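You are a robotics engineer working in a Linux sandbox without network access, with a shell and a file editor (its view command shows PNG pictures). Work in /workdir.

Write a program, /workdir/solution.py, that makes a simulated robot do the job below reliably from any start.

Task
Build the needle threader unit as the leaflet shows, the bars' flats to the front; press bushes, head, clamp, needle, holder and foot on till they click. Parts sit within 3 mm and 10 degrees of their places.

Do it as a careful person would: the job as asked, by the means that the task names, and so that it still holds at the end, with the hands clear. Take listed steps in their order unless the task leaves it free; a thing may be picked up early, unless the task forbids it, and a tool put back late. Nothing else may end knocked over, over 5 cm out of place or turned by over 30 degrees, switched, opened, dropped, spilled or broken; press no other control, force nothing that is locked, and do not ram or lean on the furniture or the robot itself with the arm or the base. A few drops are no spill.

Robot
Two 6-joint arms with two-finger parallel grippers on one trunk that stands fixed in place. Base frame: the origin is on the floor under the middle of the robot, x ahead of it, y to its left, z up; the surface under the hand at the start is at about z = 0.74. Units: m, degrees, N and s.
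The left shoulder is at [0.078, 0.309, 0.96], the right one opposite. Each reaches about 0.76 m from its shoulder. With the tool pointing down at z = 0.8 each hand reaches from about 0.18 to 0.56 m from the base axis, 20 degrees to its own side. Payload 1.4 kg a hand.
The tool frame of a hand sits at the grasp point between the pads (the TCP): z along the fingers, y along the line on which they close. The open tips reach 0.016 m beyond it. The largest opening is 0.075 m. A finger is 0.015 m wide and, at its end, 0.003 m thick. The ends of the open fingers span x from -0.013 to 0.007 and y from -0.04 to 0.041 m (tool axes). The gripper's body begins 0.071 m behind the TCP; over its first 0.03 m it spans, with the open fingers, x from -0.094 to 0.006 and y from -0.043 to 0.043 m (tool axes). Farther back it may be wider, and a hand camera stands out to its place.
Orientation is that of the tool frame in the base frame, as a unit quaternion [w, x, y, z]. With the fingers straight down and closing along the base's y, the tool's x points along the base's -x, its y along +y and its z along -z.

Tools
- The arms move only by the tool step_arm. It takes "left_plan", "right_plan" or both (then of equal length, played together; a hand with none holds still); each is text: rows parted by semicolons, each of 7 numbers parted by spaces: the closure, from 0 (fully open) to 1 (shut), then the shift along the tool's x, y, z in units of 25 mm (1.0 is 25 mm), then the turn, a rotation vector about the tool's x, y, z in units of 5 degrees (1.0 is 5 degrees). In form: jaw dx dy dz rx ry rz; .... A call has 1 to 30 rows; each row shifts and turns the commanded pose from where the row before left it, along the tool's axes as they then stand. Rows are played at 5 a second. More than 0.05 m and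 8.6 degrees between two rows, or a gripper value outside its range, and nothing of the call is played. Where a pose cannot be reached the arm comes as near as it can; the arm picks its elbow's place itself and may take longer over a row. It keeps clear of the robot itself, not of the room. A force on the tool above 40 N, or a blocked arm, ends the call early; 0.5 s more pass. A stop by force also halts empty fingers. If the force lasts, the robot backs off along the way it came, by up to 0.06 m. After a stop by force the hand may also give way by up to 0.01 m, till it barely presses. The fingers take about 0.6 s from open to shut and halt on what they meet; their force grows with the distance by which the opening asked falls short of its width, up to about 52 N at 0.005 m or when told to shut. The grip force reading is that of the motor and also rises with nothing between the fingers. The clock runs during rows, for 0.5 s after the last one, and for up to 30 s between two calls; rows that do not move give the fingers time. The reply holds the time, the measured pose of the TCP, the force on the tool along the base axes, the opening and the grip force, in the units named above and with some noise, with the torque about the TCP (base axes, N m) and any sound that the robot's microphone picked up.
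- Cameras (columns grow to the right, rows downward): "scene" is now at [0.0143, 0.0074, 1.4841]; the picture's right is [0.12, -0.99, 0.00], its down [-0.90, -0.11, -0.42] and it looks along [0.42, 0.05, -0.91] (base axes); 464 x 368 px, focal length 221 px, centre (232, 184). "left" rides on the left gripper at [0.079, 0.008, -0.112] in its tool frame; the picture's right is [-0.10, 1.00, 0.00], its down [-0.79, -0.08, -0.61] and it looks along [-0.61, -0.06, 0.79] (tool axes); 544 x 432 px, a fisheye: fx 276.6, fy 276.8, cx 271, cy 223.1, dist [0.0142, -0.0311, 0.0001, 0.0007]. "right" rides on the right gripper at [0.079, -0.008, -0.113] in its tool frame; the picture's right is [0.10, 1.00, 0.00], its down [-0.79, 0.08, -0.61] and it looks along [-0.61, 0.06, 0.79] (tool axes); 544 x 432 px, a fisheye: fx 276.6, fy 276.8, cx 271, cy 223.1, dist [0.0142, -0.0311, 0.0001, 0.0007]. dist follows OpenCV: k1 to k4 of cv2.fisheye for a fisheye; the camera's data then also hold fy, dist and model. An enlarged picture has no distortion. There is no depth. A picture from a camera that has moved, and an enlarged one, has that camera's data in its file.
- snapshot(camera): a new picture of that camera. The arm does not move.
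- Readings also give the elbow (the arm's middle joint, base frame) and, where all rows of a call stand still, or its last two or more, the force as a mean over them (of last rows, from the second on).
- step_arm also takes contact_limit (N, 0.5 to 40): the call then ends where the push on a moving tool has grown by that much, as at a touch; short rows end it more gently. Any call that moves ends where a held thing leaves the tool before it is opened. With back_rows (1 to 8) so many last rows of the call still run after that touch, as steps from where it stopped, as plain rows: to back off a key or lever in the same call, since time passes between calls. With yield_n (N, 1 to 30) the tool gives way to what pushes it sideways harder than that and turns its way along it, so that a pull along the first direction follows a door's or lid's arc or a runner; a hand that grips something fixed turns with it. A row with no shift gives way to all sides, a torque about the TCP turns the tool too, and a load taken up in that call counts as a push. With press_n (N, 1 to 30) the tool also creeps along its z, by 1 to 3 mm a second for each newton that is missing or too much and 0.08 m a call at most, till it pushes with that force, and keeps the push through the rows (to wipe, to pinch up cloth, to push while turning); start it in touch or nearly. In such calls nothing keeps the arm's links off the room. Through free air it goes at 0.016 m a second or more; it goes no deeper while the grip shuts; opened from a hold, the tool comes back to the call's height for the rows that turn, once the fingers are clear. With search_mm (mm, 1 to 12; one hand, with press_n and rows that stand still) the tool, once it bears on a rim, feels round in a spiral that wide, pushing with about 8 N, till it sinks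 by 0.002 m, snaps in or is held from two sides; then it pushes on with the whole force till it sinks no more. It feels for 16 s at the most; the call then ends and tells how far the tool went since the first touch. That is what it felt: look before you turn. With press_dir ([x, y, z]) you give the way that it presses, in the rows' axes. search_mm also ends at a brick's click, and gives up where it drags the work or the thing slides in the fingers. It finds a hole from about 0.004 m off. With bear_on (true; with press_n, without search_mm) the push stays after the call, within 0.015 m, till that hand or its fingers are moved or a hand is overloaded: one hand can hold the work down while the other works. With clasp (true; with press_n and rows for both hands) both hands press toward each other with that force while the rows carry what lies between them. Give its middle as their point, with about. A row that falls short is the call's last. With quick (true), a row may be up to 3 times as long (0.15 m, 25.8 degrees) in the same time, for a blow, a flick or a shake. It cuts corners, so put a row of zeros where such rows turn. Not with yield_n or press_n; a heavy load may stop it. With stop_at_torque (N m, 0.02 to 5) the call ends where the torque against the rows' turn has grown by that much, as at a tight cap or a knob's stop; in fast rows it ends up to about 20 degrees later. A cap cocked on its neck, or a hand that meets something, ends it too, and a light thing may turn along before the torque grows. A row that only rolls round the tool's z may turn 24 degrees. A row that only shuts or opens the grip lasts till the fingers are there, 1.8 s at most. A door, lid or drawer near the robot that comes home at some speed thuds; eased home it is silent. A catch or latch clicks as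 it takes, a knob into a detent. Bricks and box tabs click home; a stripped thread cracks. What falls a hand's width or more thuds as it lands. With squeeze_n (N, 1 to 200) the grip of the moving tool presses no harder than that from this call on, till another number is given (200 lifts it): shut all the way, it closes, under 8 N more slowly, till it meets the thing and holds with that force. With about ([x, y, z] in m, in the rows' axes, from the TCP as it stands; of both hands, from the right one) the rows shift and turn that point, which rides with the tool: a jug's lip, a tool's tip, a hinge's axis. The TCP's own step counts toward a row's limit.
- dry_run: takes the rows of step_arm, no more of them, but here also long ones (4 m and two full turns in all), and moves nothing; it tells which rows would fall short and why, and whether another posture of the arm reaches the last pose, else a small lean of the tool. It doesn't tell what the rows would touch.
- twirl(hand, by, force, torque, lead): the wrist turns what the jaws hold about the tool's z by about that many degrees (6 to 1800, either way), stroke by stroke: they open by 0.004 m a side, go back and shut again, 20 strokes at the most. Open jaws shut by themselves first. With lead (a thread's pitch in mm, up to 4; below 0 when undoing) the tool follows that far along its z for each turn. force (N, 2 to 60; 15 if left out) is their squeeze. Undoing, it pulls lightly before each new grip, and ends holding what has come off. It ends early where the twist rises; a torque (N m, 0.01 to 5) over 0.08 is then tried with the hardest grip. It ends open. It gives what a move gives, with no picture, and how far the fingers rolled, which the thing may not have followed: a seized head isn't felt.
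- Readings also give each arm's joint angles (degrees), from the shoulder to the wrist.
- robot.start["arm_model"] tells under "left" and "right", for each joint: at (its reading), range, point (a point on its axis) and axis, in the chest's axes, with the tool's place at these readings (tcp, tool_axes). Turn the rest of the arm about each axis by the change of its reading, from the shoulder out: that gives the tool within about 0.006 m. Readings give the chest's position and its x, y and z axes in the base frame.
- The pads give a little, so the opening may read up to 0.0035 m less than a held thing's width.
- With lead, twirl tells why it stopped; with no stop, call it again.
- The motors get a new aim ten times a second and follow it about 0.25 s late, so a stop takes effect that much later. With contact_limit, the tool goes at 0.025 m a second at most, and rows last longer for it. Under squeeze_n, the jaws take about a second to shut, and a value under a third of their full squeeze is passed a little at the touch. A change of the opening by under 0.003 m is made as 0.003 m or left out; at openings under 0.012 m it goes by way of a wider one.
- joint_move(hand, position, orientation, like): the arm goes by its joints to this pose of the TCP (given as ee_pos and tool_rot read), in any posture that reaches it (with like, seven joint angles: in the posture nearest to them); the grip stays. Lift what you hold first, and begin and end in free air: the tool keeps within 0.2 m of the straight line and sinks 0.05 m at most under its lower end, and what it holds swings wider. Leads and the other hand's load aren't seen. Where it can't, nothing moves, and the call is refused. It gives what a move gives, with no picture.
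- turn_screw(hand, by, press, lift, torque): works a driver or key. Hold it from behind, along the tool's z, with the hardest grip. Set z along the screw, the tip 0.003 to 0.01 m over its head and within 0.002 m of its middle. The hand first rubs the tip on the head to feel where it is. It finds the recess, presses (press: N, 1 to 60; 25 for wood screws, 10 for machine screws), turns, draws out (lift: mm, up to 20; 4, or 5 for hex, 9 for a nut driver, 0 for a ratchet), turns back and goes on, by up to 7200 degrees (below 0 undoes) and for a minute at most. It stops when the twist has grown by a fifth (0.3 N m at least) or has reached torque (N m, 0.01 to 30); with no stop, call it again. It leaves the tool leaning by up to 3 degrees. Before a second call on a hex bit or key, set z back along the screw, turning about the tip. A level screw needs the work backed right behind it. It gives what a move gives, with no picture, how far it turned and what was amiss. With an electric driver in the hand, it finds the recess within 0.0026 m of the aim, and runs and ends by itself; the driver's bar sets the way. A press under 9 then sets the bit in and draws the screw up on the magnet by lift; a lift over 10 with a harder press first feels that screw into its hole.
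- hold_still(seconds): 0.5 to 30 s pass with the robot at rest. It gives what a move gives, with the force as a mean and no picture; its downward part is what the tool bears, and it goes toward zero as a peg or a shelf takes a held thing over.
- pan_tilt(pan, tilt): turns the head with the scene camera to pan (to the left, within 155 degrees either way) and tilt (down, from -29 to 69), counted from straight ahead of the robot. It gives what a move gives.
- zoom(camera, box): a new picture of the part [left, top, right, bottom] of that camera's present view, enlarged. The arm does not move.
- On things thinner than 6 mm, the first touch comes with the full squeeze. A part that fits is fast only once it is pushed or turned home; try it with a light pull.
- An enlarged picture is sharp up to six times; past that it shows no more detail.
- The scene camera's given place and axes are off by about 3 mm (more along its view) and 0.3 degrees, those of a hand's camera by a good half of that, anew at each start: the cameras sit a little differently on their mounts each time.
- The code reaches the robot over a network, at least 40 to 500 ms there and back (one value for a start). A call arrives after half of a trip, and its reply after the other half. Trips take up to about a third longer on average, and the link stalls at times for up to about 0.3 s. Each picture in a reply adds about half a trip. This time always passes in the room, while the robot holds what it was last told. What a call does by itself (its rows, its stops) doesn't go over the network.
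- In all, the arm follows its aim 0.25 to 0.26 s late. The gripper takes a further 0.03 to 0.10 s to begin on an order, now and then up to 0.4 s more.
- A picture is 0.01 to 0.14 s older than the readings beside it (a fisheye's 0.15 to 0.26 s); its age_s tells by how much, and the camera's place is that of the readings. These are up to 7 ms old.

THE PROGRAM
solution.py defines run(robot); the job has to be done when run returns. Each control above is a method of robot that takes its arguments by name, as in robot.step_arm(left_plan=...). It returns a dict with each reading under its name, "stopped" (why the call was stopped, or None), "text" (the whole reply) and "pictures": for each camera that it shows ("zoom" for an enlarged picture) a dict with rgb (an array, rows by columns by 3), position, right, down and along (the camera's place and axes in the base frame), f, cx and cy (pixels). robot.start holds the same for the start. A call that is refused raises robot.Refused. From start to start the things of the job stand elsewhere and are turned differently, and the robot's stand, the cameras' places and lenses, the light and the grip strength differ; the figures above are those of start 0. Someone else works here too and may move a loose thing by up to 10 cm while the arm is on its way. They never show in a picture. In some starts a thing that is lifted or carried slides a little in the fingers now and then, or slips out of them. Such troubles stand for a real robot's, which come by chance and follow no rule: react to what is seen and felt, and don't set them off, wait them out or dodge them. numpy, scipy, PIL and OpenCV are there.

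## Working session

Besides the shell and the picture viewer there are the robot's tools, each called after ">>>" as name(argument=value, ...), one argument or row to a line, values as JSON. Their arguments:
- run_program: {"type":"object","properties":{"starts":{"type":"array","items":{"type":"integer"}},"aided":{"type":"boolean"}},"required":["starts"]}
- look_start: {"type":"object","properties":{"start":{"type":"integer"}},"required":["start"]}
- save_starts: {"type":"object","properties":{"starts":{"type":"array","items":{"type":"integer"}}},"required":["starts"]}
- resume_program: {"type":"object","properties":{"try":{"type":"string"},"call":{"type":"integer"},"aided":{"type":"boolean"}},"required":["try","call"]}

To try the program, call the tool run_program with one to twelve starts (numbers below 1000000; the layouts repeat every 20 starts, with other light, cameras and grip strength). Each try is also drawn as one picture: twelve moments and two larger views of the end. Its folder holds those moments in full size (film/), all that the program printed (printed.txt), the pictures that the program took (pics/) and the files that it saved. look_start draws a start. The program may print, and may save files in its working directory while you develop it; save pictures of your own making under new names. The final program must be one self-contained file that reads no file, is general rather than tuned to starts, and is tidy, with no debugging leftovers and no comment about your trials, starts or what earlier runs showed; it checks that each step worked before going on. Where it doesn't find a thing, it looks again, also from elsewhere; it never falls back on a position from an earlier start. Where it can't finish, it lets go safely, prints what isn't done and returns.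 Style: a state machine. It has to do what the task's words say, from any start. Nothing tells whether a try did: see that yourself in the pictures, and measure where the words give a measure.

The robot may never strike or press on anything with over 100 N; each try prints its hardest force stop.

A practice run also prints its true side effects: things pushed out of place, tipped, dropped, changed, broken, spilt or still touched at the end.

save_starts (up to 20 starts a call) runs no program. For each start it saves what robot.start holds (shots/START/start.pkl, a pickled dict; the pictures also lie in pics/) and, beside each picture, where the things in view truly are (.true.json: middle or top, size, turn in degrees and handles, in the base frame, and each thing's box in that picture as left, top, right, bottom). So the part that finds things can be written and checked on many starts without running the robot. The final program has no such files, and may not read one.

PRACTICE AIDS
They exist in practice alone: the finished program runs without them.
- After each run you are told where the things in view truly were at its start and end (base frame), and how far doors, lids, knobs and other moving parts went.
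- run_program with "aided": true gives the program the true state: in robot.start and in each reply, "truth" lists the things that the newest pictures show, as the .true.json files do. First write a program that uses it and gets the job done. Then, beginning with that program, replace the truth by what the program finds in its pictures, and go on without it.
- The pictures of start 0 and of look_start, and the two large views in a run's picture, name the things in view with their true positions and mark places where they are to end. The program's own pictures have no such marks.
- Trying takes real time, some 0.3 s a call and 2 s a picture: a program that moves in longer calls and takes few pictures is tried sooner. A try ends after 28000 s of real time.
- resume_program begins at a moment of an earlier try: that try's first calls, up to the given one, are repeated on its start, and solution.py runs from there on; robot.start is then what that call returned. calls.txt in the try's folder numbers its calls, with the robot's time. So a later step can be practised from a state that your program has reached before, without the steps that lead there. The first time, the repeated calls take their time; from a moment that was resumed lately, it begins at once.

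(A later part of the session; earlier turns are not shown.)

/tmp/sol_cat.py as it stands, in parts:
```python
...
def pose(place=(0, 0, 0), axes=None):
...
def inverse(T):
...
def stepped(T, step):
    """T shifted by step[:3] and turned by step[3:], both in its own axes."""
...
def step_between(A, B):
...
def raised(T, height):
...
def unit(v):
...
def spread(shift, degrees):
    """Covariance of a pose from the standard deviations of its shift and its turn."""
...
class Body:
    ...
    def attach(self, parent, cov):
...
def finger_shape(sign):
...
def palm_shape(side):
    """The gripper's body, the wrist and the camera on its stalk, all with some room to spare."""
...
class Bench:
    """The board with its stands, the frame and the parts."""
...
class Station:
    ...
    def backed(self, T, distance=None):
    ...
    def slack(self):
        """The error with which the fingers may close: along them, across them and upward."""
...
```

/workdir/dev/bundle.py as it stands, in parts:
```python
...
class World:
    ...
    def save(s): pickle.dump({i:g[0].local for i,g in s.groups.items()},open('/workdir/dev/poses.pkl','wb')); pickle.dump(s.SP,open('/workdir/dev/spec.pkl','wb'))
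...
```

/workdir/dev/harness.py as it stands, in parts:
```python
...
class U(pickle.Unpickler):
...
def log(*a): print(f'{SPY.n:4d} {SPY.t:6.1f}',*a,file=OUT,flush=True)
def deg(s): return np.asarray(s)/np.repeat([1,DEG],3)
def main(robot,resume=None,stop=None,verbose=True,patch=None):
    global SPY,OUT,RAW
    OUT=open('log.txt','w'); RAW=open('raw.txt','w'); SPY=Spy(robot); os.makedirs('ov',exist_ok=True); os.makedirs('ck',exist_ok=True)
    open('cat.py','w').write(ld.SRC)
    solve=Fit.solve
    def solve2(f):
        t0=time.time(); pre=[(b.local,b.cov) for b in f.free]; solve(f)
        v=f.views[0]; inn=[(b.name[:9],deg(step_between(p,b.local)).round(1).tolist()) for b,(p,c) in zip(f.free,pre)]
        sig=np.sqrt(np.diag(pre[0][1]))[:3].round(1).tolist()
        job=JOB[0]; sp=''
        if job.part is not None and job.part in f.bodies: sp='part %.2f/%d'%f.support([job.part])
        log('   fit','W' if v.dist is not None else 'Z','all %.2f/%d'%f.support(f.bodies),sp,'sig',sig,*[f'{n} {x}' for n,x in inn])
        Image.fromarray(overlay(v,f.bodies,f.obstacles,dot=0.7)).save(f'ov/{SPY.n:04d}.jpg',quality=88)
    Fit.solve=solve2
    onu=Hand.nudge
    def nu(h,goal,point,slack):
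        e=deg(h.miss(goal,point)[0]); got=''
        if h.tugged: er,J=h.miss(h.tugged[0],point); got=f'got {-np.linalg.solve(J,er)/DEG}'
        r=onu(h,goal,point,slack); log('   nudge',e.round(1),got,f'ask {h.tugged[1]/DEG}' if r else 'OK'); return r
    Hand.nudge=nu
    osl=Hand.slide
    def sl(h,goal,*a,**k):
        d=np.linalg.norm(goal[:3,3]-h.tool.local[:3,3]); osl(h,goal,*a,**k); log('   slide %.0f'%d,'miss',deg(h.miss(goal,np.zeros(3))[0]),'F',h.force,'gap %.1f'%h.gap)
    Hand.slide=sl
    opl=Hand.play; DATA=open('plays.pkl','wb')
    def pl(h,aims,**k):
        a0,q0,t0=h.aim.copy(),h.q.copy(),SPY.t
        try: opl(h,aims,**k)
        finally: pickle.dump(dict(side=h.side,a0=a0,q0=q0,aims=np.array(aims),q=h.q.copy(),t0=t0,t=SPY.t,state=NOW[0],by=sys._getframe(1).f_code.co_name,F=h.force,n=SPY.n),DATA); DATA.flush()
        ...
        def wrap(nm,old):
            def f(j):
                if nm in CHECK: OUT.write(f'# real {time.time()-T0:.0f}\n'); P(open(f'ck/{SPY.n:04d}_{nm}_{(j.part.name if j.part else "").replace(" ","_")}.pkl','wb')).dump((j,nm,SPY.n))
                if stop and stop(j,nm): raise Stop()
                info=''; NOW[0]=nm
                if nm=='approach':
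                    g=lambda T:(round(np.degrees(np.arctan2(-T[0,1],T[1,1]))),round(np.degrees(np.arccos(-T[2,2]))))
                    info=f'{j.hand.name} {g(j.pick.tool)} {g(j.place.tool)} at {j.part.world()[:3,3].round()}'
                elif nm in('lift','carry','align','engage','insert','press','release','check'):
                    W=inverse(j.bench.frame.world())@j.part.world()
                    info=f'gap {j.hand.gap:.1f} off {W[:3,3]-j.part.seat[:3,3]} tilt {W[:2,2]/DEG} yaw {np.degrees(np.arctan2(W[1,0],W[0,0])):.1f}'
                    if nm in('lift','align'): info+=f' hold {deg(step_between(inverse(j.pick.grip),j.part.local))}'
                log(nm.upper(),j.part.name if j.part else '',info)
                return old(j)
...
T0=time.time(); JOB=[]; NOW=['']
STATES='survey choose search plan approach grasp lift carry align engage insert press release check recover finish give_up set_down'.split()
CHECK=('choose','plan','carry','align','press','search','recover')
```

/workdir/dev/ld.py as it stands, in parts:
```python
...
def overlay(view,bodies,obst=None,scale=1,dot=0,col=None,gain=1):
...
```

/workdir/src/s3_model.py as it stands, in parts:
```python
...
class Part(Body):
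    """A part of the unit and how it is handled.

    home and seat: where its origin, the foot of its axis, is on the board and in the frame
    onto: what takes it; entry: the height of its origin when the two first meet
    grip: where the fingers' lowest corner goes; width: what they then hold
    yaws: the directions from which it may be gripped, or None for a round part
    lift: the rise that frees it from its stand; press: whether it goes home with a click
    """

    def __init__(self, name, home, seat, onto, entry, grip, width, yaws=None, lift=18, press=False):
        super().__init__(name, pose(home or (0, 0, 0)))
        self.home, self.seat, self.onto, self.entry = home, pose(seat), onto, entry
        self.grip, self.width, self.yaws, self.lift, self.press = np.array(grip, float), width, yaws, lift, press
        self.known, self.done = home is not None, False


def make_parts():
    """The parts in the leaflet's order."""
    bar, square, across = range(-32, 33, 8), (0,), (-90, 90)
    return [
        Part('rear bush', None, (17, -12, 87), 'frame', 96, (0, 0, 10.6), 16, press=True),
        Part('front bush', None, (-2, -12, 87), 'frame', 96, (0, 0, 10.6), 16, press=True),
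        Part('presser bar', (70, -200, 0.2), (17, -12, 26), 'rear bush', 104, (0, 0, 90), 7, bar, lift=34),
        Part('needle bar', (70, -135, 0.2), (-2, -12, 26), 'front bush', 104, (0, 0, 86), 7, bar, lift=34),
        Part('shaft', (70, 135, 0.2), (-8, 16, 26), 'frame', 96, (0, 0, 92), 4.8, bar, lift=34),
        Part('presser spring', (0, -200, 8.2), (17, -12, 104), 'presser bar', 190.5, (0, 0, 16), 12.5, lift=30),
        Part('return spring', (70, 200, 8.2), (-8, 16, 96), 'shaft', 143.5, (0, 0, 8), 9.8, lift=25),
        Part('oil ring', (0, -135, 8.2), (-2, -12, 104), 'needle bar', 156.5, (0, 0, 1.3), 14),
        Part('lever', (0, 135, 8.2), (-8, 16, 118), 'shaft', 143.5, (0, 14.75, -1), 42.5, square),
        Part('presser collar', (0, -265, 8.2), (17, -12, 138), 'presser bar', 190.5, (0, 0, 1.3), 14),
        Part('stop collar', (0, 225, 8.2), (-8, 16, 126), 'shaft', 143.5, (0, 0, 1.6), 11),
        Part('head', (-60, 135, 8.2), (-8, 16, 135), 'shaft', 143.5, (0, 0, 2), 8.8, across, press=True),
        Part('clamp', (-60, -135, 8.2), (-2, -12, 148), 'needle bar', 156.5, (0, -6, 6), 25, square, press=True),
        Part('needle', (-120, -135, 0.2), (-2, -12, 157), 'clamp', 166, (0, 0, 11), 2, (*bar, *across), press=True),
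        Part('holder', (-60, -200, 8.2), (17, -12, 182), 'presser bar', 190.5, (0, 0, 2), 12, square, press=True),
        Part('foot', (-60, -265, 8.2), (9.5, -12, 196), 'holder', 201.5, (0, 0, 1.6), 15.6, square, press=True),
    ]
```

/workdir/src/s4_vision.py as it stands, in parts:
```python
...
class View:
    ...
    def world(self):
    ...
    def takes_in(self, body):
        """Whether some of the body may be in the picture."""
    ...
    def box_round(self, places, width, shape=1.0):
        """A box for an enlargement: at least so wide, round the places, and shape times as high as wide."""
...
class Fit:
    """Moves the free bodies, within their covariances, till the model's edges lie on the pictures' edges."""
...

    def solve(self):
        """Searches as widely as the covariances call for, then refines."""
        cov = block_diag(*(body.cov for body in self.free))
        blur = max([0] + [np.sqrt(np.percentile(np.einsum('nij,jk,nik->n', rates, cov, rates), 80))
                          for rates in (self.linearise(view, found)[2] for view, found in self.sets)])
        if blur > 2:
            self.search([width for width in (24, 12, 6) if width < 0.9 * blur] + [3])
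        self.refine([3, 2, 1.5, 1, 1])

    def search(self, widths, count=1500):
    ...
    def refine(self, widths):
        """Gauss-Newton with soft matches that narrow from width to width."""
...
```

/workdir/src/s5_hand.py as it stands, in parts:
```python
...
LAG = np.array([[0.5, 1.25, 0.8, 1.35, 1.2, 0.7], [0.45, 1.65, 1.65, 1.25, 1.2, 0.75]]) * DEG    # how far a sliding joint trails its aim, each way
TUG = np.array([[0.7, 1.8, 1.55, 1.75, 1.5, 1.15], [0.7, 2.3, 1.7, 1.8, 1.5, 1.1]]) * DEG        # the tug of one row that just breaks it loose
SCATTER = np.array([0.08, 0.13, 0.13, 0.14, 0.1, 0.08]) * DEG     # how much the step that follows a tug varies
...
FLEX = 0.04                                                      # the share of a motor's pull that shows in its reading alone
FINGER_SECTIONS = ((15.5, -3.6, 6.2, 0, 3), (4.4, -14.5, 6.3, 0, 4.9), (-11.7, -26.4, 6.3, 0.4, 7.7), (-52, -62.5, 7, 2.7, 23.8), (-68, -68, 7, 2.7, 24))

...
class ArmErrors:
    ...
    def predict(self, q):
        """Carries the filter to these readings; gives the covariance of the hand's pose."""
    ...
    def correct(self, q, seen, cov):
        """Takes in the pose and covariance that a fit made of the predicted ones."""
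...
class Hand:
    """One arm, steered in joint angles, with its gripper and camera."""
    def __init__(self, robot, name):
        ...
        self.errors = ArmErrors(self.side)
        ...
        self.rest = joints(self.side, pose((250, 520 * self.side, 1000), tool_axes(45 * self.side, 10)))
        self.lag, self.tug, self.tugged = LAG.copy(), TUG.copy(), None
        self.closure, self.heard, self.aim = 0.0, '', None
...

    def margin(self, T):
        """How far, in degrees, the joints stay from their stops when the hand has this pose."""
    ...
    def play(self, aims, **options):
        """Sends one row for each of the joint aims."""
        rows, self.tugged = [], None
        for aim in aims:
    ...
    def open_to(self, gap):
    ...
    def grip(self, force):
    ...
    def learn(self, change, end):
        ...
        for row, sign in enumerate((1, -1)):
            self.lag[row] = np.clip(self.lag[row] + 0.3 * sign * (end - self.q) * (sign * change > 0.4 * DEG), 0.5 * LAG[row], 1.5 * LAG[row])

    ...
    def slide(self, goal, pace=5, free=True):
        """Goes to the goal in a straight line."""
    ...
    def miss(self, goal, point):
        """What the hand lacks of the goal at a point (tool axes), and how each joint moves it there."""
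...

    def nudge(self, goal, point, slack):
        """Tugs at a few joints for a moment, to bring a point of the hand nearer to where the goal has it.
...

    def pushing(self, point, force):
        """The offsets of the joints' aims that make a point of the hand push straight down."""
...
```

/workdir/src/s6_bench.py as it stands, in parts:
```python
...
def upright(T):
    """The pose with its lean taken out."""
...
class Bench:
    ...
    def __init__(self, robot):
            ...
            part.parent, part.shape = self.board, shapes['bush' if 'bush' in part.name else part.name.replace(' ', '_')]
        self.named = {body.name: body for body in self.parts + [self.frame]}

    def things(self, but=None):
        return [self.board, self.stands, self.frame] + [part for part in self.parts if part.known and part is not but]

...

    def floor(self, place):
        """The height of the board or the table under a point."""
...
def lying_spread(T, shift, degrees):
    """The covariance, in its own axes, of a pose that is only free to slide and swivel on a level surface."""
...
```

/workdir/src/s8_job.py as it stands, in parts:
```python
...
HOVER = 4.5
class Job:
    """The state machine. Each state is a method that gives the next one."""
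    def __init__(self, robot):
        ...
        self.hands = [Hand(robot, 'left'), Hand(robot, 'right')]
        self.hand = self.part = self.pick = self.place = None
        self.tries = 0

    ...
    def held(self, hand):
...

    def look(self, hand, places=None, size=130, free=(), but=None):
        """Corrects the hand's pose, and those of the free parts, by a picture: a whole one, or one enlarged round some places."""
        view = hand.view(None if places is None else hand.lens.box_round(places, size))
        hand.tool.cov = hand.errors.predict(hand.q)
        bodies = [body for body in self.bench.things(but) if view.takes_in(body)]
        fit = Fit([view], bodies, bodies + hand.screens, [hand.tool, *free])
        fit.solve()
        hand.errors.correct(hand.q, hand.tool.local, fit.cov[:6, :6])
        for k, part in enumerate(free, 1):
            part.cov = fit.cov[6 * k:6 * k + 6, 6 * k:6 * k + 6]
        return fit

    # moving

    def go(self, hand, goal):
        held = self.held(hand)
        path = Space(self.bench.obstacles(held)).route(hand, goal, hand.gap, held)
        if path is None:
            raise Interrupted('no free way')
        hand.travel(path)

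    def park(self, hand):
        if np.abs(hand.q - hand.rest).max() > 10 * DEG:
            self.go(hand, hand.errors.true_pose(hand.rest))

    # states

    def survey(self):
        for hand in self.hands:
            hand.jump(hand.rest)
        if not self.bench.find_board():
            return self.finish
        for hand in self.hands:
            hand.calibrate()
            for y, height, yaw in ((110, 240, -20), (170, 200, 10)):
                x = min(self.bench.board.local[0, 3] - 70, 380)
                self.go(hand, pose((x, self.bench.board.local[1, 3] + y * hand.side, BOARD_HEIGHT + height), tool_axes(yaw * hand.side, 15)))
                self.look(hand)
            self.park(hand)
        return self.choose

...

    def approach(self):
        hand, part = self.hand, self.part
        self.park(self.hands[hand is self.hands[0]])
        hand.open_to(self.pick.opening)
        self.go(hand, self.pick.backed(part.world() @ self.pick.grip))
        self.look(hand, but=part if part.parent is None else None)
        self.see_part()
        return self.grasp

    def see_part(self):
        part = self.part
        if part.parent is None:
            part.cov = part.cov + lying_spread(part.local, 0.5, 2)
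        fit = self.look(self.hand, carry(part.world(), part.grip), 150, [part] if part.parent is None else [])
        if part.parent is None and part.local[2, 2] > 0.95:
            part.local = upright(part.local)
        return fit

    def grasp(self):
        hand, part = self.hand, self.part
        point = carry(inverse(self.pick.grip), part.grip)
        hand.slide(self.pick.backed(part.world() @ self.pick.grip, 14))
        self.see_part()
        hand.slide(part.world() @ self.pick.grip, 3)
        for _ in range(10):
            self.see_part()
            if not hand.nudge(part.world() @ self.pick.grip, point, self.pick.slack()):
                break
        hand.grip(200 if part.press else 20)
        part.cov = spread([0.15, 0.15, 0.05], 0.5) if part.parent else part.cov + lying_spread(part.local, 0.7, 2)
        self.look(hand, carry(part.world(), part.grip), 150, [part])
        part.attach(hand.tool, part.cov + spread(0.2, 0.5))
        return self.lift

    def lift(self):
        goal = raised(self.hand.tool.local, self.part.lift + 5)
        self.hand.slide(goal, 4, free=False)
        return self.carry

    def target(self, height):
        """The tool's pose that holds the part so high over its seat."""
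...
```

```bash
cd /workdir; cp -r src /tmp/src_022; python3 - <<'E'
import re
p='/workdir/src/s5_hand.py'; s=open(p).read()
s=s.replace("""FINGER_SECTIONS = ((15.5, -3.6, 6.2, 0, 3), (4.4, -14.5, 6.3, 0, 4.9), (-11.7, -26.4, 6.3, 0.4, 7.7), (-52, -62.5, 7, 2.7, 23.8), (-68, -68, 7, 2.7, 24))""",
"""FINGER_SECTIONS = ((15.5, -3.6, 6.2, 0, 3), (4.4, -15, 6.3, 0, 4.9), (-11.7, -32, 6.3, 0.4, 7.7), (-52, -75, 7, 2.7, 23.8), (-68, -88, 7, 2.7, 24))""")
s=s.replace("self.lag, self.tug, self.tugged = LAG.copy(), TUG.copy(), None","self.lag, self.tug = LAG.copy(), TUG.copy()")
s=s.replace("rows, self.tugged = [], None","rows = []")
s=s.replace("""self.lag[row] + 0.3 * sign * (end - self.q) * (sign * change > 0.4 * DEG), 0.5 * LAG[row], 1.5 * LAG[row])""","""self.lag[row] + 0.45 * sign * (end - self.q) * (sign * change > 0.4 * DEG), 0.4 * LAG[row], 1.8 * LAG[row])""")
a=s.index("    def nudge("); b=s.index("    def pushing(")
s=s[:a]+'''    def jerk(self, change):
        """The offsets of the aims, for one row, that shift the joints by this little."""
        return np.sign(change) * np.where(change > 0, *self.tug) + change / 0.85

    def nudge(self, change):
        """Shifts the joints a little by a short tug, and learns from the outcome how hard to tug."""
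        base = self.q
        self.play([base + self.jerk(change), base + change, base + change])
        short = (change - self.q + base) * np.sign(change)
        more = np.where(short > 0.75 * np.abs(change), 0.3 * DEG + 0.5 * short, 0.6 * short)
        self.tug = np.clip(self.tug + np.array([change > 0, change < 0]) * more, 0.5 * TUG, 2 * TUG)

    def settle(self, goal, point, slack, twist=2.5):
        """Nudges a point of the hand to where the goal has it; gives how far it was off, counted in slacks.

        The columns of slack span the error that may stay; twist is the turn about the vertical that may stay, in degrees.
        """
        scale = block_diag(np.linalg.inv(slack), np.diag(1 / (np.array([1.4, 1.4, twist]) * DEG)))
        first = np.linalg.norm(scale @ self.miss(goal, point)[0])
        for attempt in range(14):
            wanted, rates = (scale @ term for term in self.miss(goal, point))
            choices = []
            for subset in range(1, 64):
                used = rates * (subset >> np.arange(6) & 1)
                change = np.linalg.lstsq(used, wanted, rcond=None)[0]
                noise = np.linalg.norm(used, axis=0) * (SCATTER + 0.1 * np.abs(change))
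                choices.append((np.sum((used @ change - wanted) ** 2) + 0.5 * noise @ noise, change * (np.abs(change) > 0.05 * DEG)))
            left, change = min(choices, key=lambda choice: choice[0])
            if wanted @ wanted < max(1 + attempt / 10, left + 0.2) or not change.any():
                break
            self.nudge(change * min(0.9, 1.5 * DEG / np.abs(change).max()))
        return first

    def wiggle(self, radius):
        """Stirs the fingertips round a small square with the wrist, while the aims' push goes on."""
        base = self.aim
        steps = [self.jerk(np.eye(6)[joint] * sign * radius / lever) for sign in (1, -1, 0.3) for joint, lever in ((3, 240), (4, 180))]
        self.play([aim for step in steps for aim in (base + step, base)] + [base])

'''+s[b:]
open(p,'w').write(s)

p='/workdir/src/s3_model.py'; s=open(p).read()
s=s.replace("(17, -12, 26), 'rear bush', 104","(17, -12, 26), 'frame', 104").replace("(-2, -12, 26), 'front bush', 104","(-2, -12, 26), 'frame', 104")
s=s.replace("onto: what takes it;","onto: what carries it;")
open(p,'w').write(s)

p='/workdir/src/s6_bench.py'; s=open(p).read()
s=s.replace("""        self.named = {body.name: body for body in self.parts + [self.frame]}
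""","""        self.named = {body.name: body for body in self.parts + [self.frame]}
        self.frame.seat = np.eye(4)
        self.rods = [self.named[name] for name in ('presser bar', 'needle bar', 'shaft')]
""")
s=s.replace("""    def floor(self, place):""","""    def seat_place(self, part, height=0.0):
        \"\"\"Where the part's origin is when it is so high over its seat, as its carrier now stands.\"\"\"
        carrier = self.named[part.onto]
        return carry(carrier.world() @ inverse(carrier.seat), part.seat[:3, 3] + height * UP)

    def floor(self, place):""")
open(p,'w').write(s)

p='/workdir/src/s8_job.py'; s=open(p).read()
a=s.index("    def look("); b=s.index("    # moving")
s=s[:a]+'''    def look(self, hand, places=None, size=130, free=(), but=None):
        """Corrects the hand's pose, and those of the free parts, by a picture: a whole one, or one enlarged round some places."""
        view = hand.view(None if places is None else hand.lens.box_round(places, size))
        hand.tool.cov = hand.errors.predict(hand.q)
        bodies = [body for body in self.bench.things(but) if view.takes_in(body)]
        rods = [body for body in self.bench.rods if body.done and body in bodies]
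        for body in rods:
            body.local, body.cov = body.seat, spread([0.2, 0.2, 0.05], [0.35, 0.35, 2])
        fit = Fit([view], bodies, bodies + hand.screens, [hand.tool, *free])
        fit.solve(rods)
        hand.errors.correct(hand.q, hand.tool.local, fit.cov[:6, :6])
        for k, part in enumerate(free, 1):
            part.cov = fit.cov[6 * k:6 * k + 6, 6 * k:6 * k + 6]
        return fit

    def see_part(self):
        """Looks at the part that is to be picked up; tells whether it is there."""
        part, loose = self.part, self.part.parent is None
        if loose:
            part.cov = part.cov + lying_spread(part.local, 0.5, 2)
        fit = self.look(self.hand, carry(part.world(), part.grip), 160, [part] if loose else [])
        if loose and part.local[2, 2] > 0.95:
            part.local = upright(part.local)
        return fit.support([part])[0] > 0.17

    def see_held(self, whole=False):
        """Looks at the held part and the frame, and notices if the part has slid in the fingers."""
        hand, part = self.hand, self.part
        part.local, part.cov = self.hold
        fit = self.look(hand, None if whole else [part.world()[:3, 3] + 8 * UP, carry(self.bench.frame.world(), (0, 5, 96))], free=[part])
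        steady, support = part.local, fit.support([part])[0]
        part.local, part.cov = self.hold[0], self.hold[1] + sliding_spread(part.local)
        other = Fit(fit.views, [part], fit.obstacles, [part])
        other.solve()
        if other.support([part])[0] > support + 0.12:
            self.hold = part.local, other.cov + spread(0.3, 0.6)
        else:
            part.local = steady

'''+s[b:]
a=s.index("    def approach(")
s=s[:a]+'''    def approach(self):
        hand, part = self.hand, self.part
        self.park(self.hands[hand is self.hands[0]])
        hand.open_to(self.pick.opening)
        self.go(hand, self.pick.backed(part.world() @ self.pick.grip))
        self.look(hand, but=part if part.parent is None else None)
        return self.grasp if self.see_part() else self.search

    def grasp(self):
        hand, part = self.hand, self.part
        point = carry(inverse(self.pick.grip), part.grip)
        near = self.pick.backed(part.world() @ self.pick.grip, 14)
        hand.slide(near)
        hand.settle(near, point, 2 * np.eye(3), 4)
        hand.slide(part.world() @ self.pick.grip, 3)
        for attempt in range(3):
            off = hand.settle(part.world() @ self.pick.grip, point, self.pick.slack() * (1 if attempt else 1.4), 2.5 if part.yaws else 8)
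            if attempt and off < 2:
                break
            self.see_part()
        hand.grip(200 if part.press else 20)
        hand.heard = ''
        part.cov = spread([0.15, 0.15, 0.05], 0.5) if part.parent else part.cov + lying_spread(part.local, 0.7, 2)
        self.look(hand, carry(part.world(), part.grip), 160, [part])
        part.attach(hand.tool, part.cov + spread(0.2, 0.5))
        self.hold = part.local, part.cov
        return self.lift

    def lift(self):
        self.hand.slide(raised(self.hand.tool.local, self.part.lift + 5), 4, free=False)
        return self.carry

    def target(self, height):
        """The tool's pose that holds the part so high over its seat."""
        axes = (self.place.tool @ inverse(self.pick.grip))[:3, :3]
        return pose(self.bench.seat_place(self.part, height), axes) @ inverse(self.part.local)

    def depth(self):
        """How far the part is over its seat."""
        return self.part.world()[2, 3] - self.bench.seat_place(self.part)[2]

    def carry(self):
        self.gate, self.misses = self.part.entry - self.part.seat[2, 3], 0
        self.go(self.hand, self.target(self.gate + 14))
        self.see_held(whole=True)
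        self.see_held()
        return self.align

    def align(self):
        """Brings the part to a few mm short of the gate, on the arc along which the shoulder alone will lower it."""
        hand, part = self.hand, self.part
        for attempt in range(4):
            goal, point = self.target(self.gate), part.local[:3, 3]
            way = unit(hand.miss(goal, point)[1][:3, 1])
            goal = pose(-HOVER * way) @ goal
            if attempt == 0:
                hand.slide(pose(-way) @ goal, 3)
            if hand.settle(goal, point, 0.5 * np.eye(3) + 1.6 * np.outer(way, way), 2.5 if part.yaws else 30) < 2 and attempt:
                break
            self.see_held()
        return self.engage

    def coax(self, height):
        """Lowers the part by the shoulder alone, and stirs it where it bears on a rim; tells whether it got below that height."""
        hand, base = self.hand, self.hand.q
        rate = -hand.miss(hand.tool.local, self.part.local[:3, 3])[1][2, 1]
        turns = hand.lag[0, 1] + np.array([-0.5, *(self.depth() - height + np.array([0, 2.5, 5]))]) / rate
        for first, last in zip(turns, turns[1:]):
            if self.depth() > height:
                hand.play([base + np.eye(6)[1] * angle for angle in np.linspace(first, last, 4)])
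        for radius in (0.5, 1.2, 2):
            if self.depth() > height:
                hand.wiggle(radius)
        return self.depth() <= height

    def engage(self):
        return self.insert if self.coax(self.gate - 2.5) else self.back_off

    def back_off(self):
        self.misses += 1
        if self.misses > 5:
            return self.finish
        self.hand.slide(raised(self.hand.tool.local, self.gate + 10 - self.depth()), 3, free=False)
        self.see_held(whole=True)
        self.see_held()
        return self.align

    def insert(self):
        hand, part = self.hand, self.part
        while self.depth() > 0.8:
            before = self.depth()
            hand.slide(self.target(max(before - 15, -1)), 3, free=False)
            if before - self.depth() < min(4, before / 3):
                if self.depth() < 3.5:
                    break
                self.gate = self.depth()
                if not self.coax(self.gate - 2):
                    return self.press if part.press else self.back_off
        return self.press if part.press else self.release

    def press(self):
        hand, part = self.hand, self.part
        base = hand.q
        for force in PUSH * np.array([0.2, 0.4, 0.6, 0.8, 1, 1.12, 1.24]):
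            if hand.clicked():
                break
            hand.play([base + hand.pushing(part.local[:3, 3], force)] * 3)
        hand.play([(hand.aim + base) / 2, base, base])
        return self.release

    def release(self):
        hand, part = self.hand, self.part
        hand.open_to(self.place.opening)
        seated = pose(self.bench.seat_place(part), upright(part.world())[:3, :3])
        part.parent, part.local = None, seated
        part.attach(self.bench.named[part.onto], spread([0.3, 0.3, 2], [1, 1, 3]))
        hand.slide(self.place.backed(hand.tool.local))
        return self.check

    def check(self):
        part = self.part
        seated, top = part.local, carry(part.world(), (0, 0, part.shape.bounds[1][2]))
        self.look(self.hand, [top, carry(self.bench.frame.world(), (0, 5, 96))], 130, [part])
        part.local = stepped(seated, step_between(seated, part.local) * [0, 0, 0, 0, 0, 1])
        part.done, part.weight = True, 0.15 if 'spring' in part.name else 1
        return self.choose

    def finish(self):
        missing = [part.name for part in self.bench.parts if not part.done]
        print('Not done: ' + ', '.join(missing) if missing else 'The unit is built.')


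def sliding_spread(held):
    """The covariance, in its own axes, of a part that may slide and swivel between the pads; held is its pose in the tool's axes."""
    back = held[:3, :3].T
    shift = np.block([[back, back @ np.cross(np.eye(3), held[:3, 3] - [0, 0, 10]).T], [np.zeros((3, 3)), back]])
    return shift @ spread([2, 0.1, 2], [0.3, 4, 0.3]) @ shift.T


def run(robot):
    Job(robot).run()
'''
s=s.replace("self.hand = self.part = self.pick = self.place = None\n        self.tries = 0","self.hand = self.part = self.pick = self.place = self.hold = None\n        self.tries = self.misses = self.gate = 0")
open(p,'w').write(s)

p='/workdir/src/s5_hand.py'; s=open(p).read()
s=s.replace('''    def margin(self, T):''','''    def clicked(self):
        """Whether the last sound of a push fit was that of going home."""
        return (['pop'] + re.findall('click|snap|pop', self.heard))[-1] != 'pop'

    def margin(self, T):''')
open(p,'w').write(s)

p='/workdir/src/s4_vision.py'; s=open(p).read()
s=s.replace('''    def solve(self):
        """Searches as widely as the covariances call for, then refines."""''','''    def solve(self, loose=()):
        """Searches as widely as the covariances call for, then refines; the loose bodies are freed for that last part."""''')
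s=s.replace('''        self.refine([3, 2, 1.5, 1, 1])
''','''        self.free, self.priors = self.free + list(loose), self.priors + [body.local for body in loose]
        self.refine([4, 3, 2, 1.5, 1, 1] if loose else [3, 2, 1.5, 1, 1])
''')
open(p,'w').write(s)

p='/workdir/dev/harness.py'; s=open(p).read()
a=s.index("    def solve2(f):"); b=s.index("    osl=Hand.slide")
s=s[:a]+'''    def solve2(f,loose=()):
        t0=time.time(); pre=[(b.local,b.cov) for b in f.free+list(loose)]; solve(f,loose)
        v=f.views[0]; inn=[(b.name[:9],deg(step_between(p,b.local)).round(1).tolist()[(3 if b in loose else 0):]) for b,(p,c) in zip(f.free,pre)]
        job=JOB[0]; sp=''
        if job.part is not None and job.part in f.bodies: sp='part %.2f/%d'%f.support([job.part])
        if len(f.bodies)==1: log('      alt',sp,inn[0][1]); return
        log('   fit','W' if v.dist is not None else 'Z','all %.2f/%d'%f.support(f.bodies),sp,*[f'{n} {x}' for n,x in inn])
        Image.fromarray(overlay(v,f.bodies,f.obstacles,dot=0.7)).save(f'ov/{SPY.n:04d}.jpg',quality=88)
    Fit.solve=solve2
    ose=Hand.settle
    def se(h,goal,point,*a):
        e=deg(h.miss(goal,point)[0]); n=SPY.n; r=ose(h,goal,point,*a); log('   settle',e.round(1),'%d ->'%(SPY.n-n),deg(h.miss(goal,point)[0]).round(1)); return r
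    Hand.settle=se
    onu=Hand.nudge
    def nu(h,c):
        q=h.q; onu(h,c); log('      nudge',c/DEG,(h.q-q)/DEG)
    Hand.nudge=nu
    owi=Hand.wiggle
    def wi(h,r):
        d=JOB[0].depth(); T=h.tool.local; owi(h,r); log('   wiggle',r,'depth %.1f -> %.1f'%(d,JOB[0].depth()),h.tool.local[:3,3]-T[:3,3],'F',h.force)
    Hand.wiggle=wi
'''+s[b:]
s=s.replace("'engage','insert','press','release','check'):","'engage','insert','press','release','back_off'):").replace("give_up set_down'","give_up set_down back_off'")
open(p,'w').write(s)
E
cat /tmp/t2.py
```

```text
import sys; sys.path.insert(0,'/workdir/dev')
from ld import *
class R: pass
for no in map(int,sys.argv[1:]):
    r=R(); r.start=pickle.load(open(f'shots/{no}/start.pkl','rb'))
    th=json.load(open(f'shots/{no}/pics/000_scene.true.json'))['things']
    b=Bench(r); H=[Hand(r,'left'),Hand(r,'right')]
    sh=[t for t in th if t['name']=='threader shaft'][0]
    b.board.local=pose(np.r_[np.array(sh['centre'][:2])*1000-[70,135],753])
    bs=[t for t in th if t['name']=='bronze bush']
    for p,t in zip(b.parts,bs):
        p.parent=None; p.local=pose(np.r_[np.array(t['centre'][:2])*1000,t['foot_top_z'][0]*1000+.2]); p.known=True
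    print('\nlayout',no,b.board.local[:3,3],[p.local[:3,3] for p in b.parts[:2]])
    for p in b.parts:
        t0=time.time(); pl=plan_transfer(b,H,p)
        if pl is None: print(' ',p.name,'NONE',end=';')
        else:
            a,c=pl; f=lambda T:(round(np.degrees(np.arctan2(-T[0,1],T[1,1]))),round(np.degrees(np.arccos(-T[2,2]))))
            print(' ',''.join(w[:2] for w in p.name.split()),a.hand.name[0],f'{f(a.tool)[0]}>{f(c.tool)[0]}/{f(a.tool)[1]}',f'{a.stand_off},{c.stand_off} c{a.cost+c.cost:.0f} {time.time()-t0:.0f}s',end=';')
        p.parent=b.frame; p.local=p.seat
```

```bash
cd /workdir; python3 - <<'E'
p='/workdir/dev/harness.py'; s=open(p).read()
s=s.replace("SPY.n=n\n","SPY.n=n; upgrade(job)\n")
s=s.replace("def main(robot,","""def upgrade(job):
    b=job.bench; nb=Bench(SPY)
    for p,n in zip(b.parts,nb.parts):
        for k,v in vars(n).items():
            if k not in('local','parent','cov','known','done','weight') and (k not in vars(p) or k in('home','seat','onto','entry','grip','width','yaws','lift','press','shape','symmetry','holds')): setattr(p,k,v)
        if p.done and p.parent is b.frame and p.onto!='frame':
            p.attach(b.named[p.onto],p.cov); p.weight=0.15 if 'spring' in p.name else 1
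    for k in('board','stands','frame','room','plate'): getattr(b,k).shape=getattr(nb,k).shape
    b.frame.seat=np.eye(4); b.rods=[b.named[r.name] for r in nb.rods]
    for h in job.hands:
        for f,sg in zip(h.fingers,(1,-1)): f.shape=finger_shape(sg)
        h.tool.shape=palm_shape(h.side)
def main(robot,""")
open(p,'w').write(s)
E
cat > solution.py <<'E'
import sys; sys.path.insert(0,'/workdir/dev')
import harness
def run(robot):
    harness.main(robot,resume='/workdir/runs/022_start0/ck/0592_choose_stop_collar.pkl')
E
sed -i 's/p.parent=b.frame; p.local=p.seat/p.parent=b.frame; p.local=p.seat; p.done=True/' /tmp/t2.py
(OMP_NUM_THREADS=1 nohup python3 /tmp/t2.py 0 1 2 3 4 5 7 8 9 10 11 12 14 15 16 17 18 19 6 13 > /tmp/plan_all.txt 2>&1 &); sleep 100; cat /tmp/plan_all.txt
```

```text
(no output)
```

>>> resume_program(
  try="022_start0",
  call=592,
)

```text
start 0: the program ran to its end; ended at 1118 s after 128 calls; force stops 0; side effects: tu head is still touched; picture: runs/023_start0/film.png
truly, at the start (base frame, m): threader shaft middle [0.42, 0.14, 0.812], turned -90.0 degrees; needle bar middle [0.421, -0.13, 0.818], turned -90.0 degrees; presser bar middle [0.421, -0.195, 0.835], turned -90.0 degrees; oil ring middle [0.35, -0.13, 0.764], turned -90.0 degrees; presser spring middle [0.35, -0.195, 0.778], turned -90.0 degrees; presser collar middle [0.35, -0.26, 0.765], turned -90.0 degrees; return spring middle [0.42, 0.205, 0.772], turned -90.0 degrees; threader lever middle [0.35, 0.155, 0.766], turned -90.0 degrees; stop collar middle [0.35, 0.23, 0.765], turned -90.0 degrees; bronze bush middle [0.452, -0.088, 0.761], turned 123.0 degrees; bronze bush middle [0.453, 0.095, 0.761], turned -6.0 degrees; threader head middle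 [0.294, 0.136, 0.767], turned -90.0 degrees; needle clamp middle [0.29, -0.136, 0.77], turned -90.0 degrees; foot holder middle [0.288, -0.195, 0.771], turned -90.0 degrees; zigzag foot middle [0.285, -0.26, 0.765], turned -90.0 degrees; head frame middle [0.35, 0.005, 0.818], turned -90.0 degrees
truly, at the end (base frame, m): threader shaft middle [0.343, 0.021, 0.838], turned -90.0 degrees; needle bar middle [0.349, -0.007, 0.844], turned -91.0 degrees; presser bar middle [0.368, -0.007, 0.861], turned -90.0 degrees; oil ring middle [0.348, -0.007, 0.861], turned -105.0 degrees; presser spring middle [0.368, -0.007, 0.874], turned -93.0 degrees; presser collar middle [0.367, -0.007, 0.895], turned -58.0 degrees; return spring middle [0.342, 0.021, 0.86], turned -142.0 degrees; threader lever middle [0.342, 0.036, 0.875], turned -89.0 degrees; stop collar middle [0.343, 0.022, 0.883], turned -86.0 degrees; bronze bush middle [0.367, -0.007, 0.849], turned 138.0 degrees; bronze bush middle [0.348, -0.007, 0.849], turned 9.0 degrees; threader head middle [0.347, 0.018, 0.9], turned -90.0 degrees; needle clamp middle [0.29, -0.136, 0.77], turned -90.0 degrees; machine needle middle [0.23, -0.13, 0.772], turned -90.0 degrees; foot holder middle [0.288, -0.195, 0.771], turned -90.0 degrees; zigzag foot middle [0.285, -0.26, 0.765], turned -90.0 degrees
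Not done: head, clamp, needle, holder, foot
```

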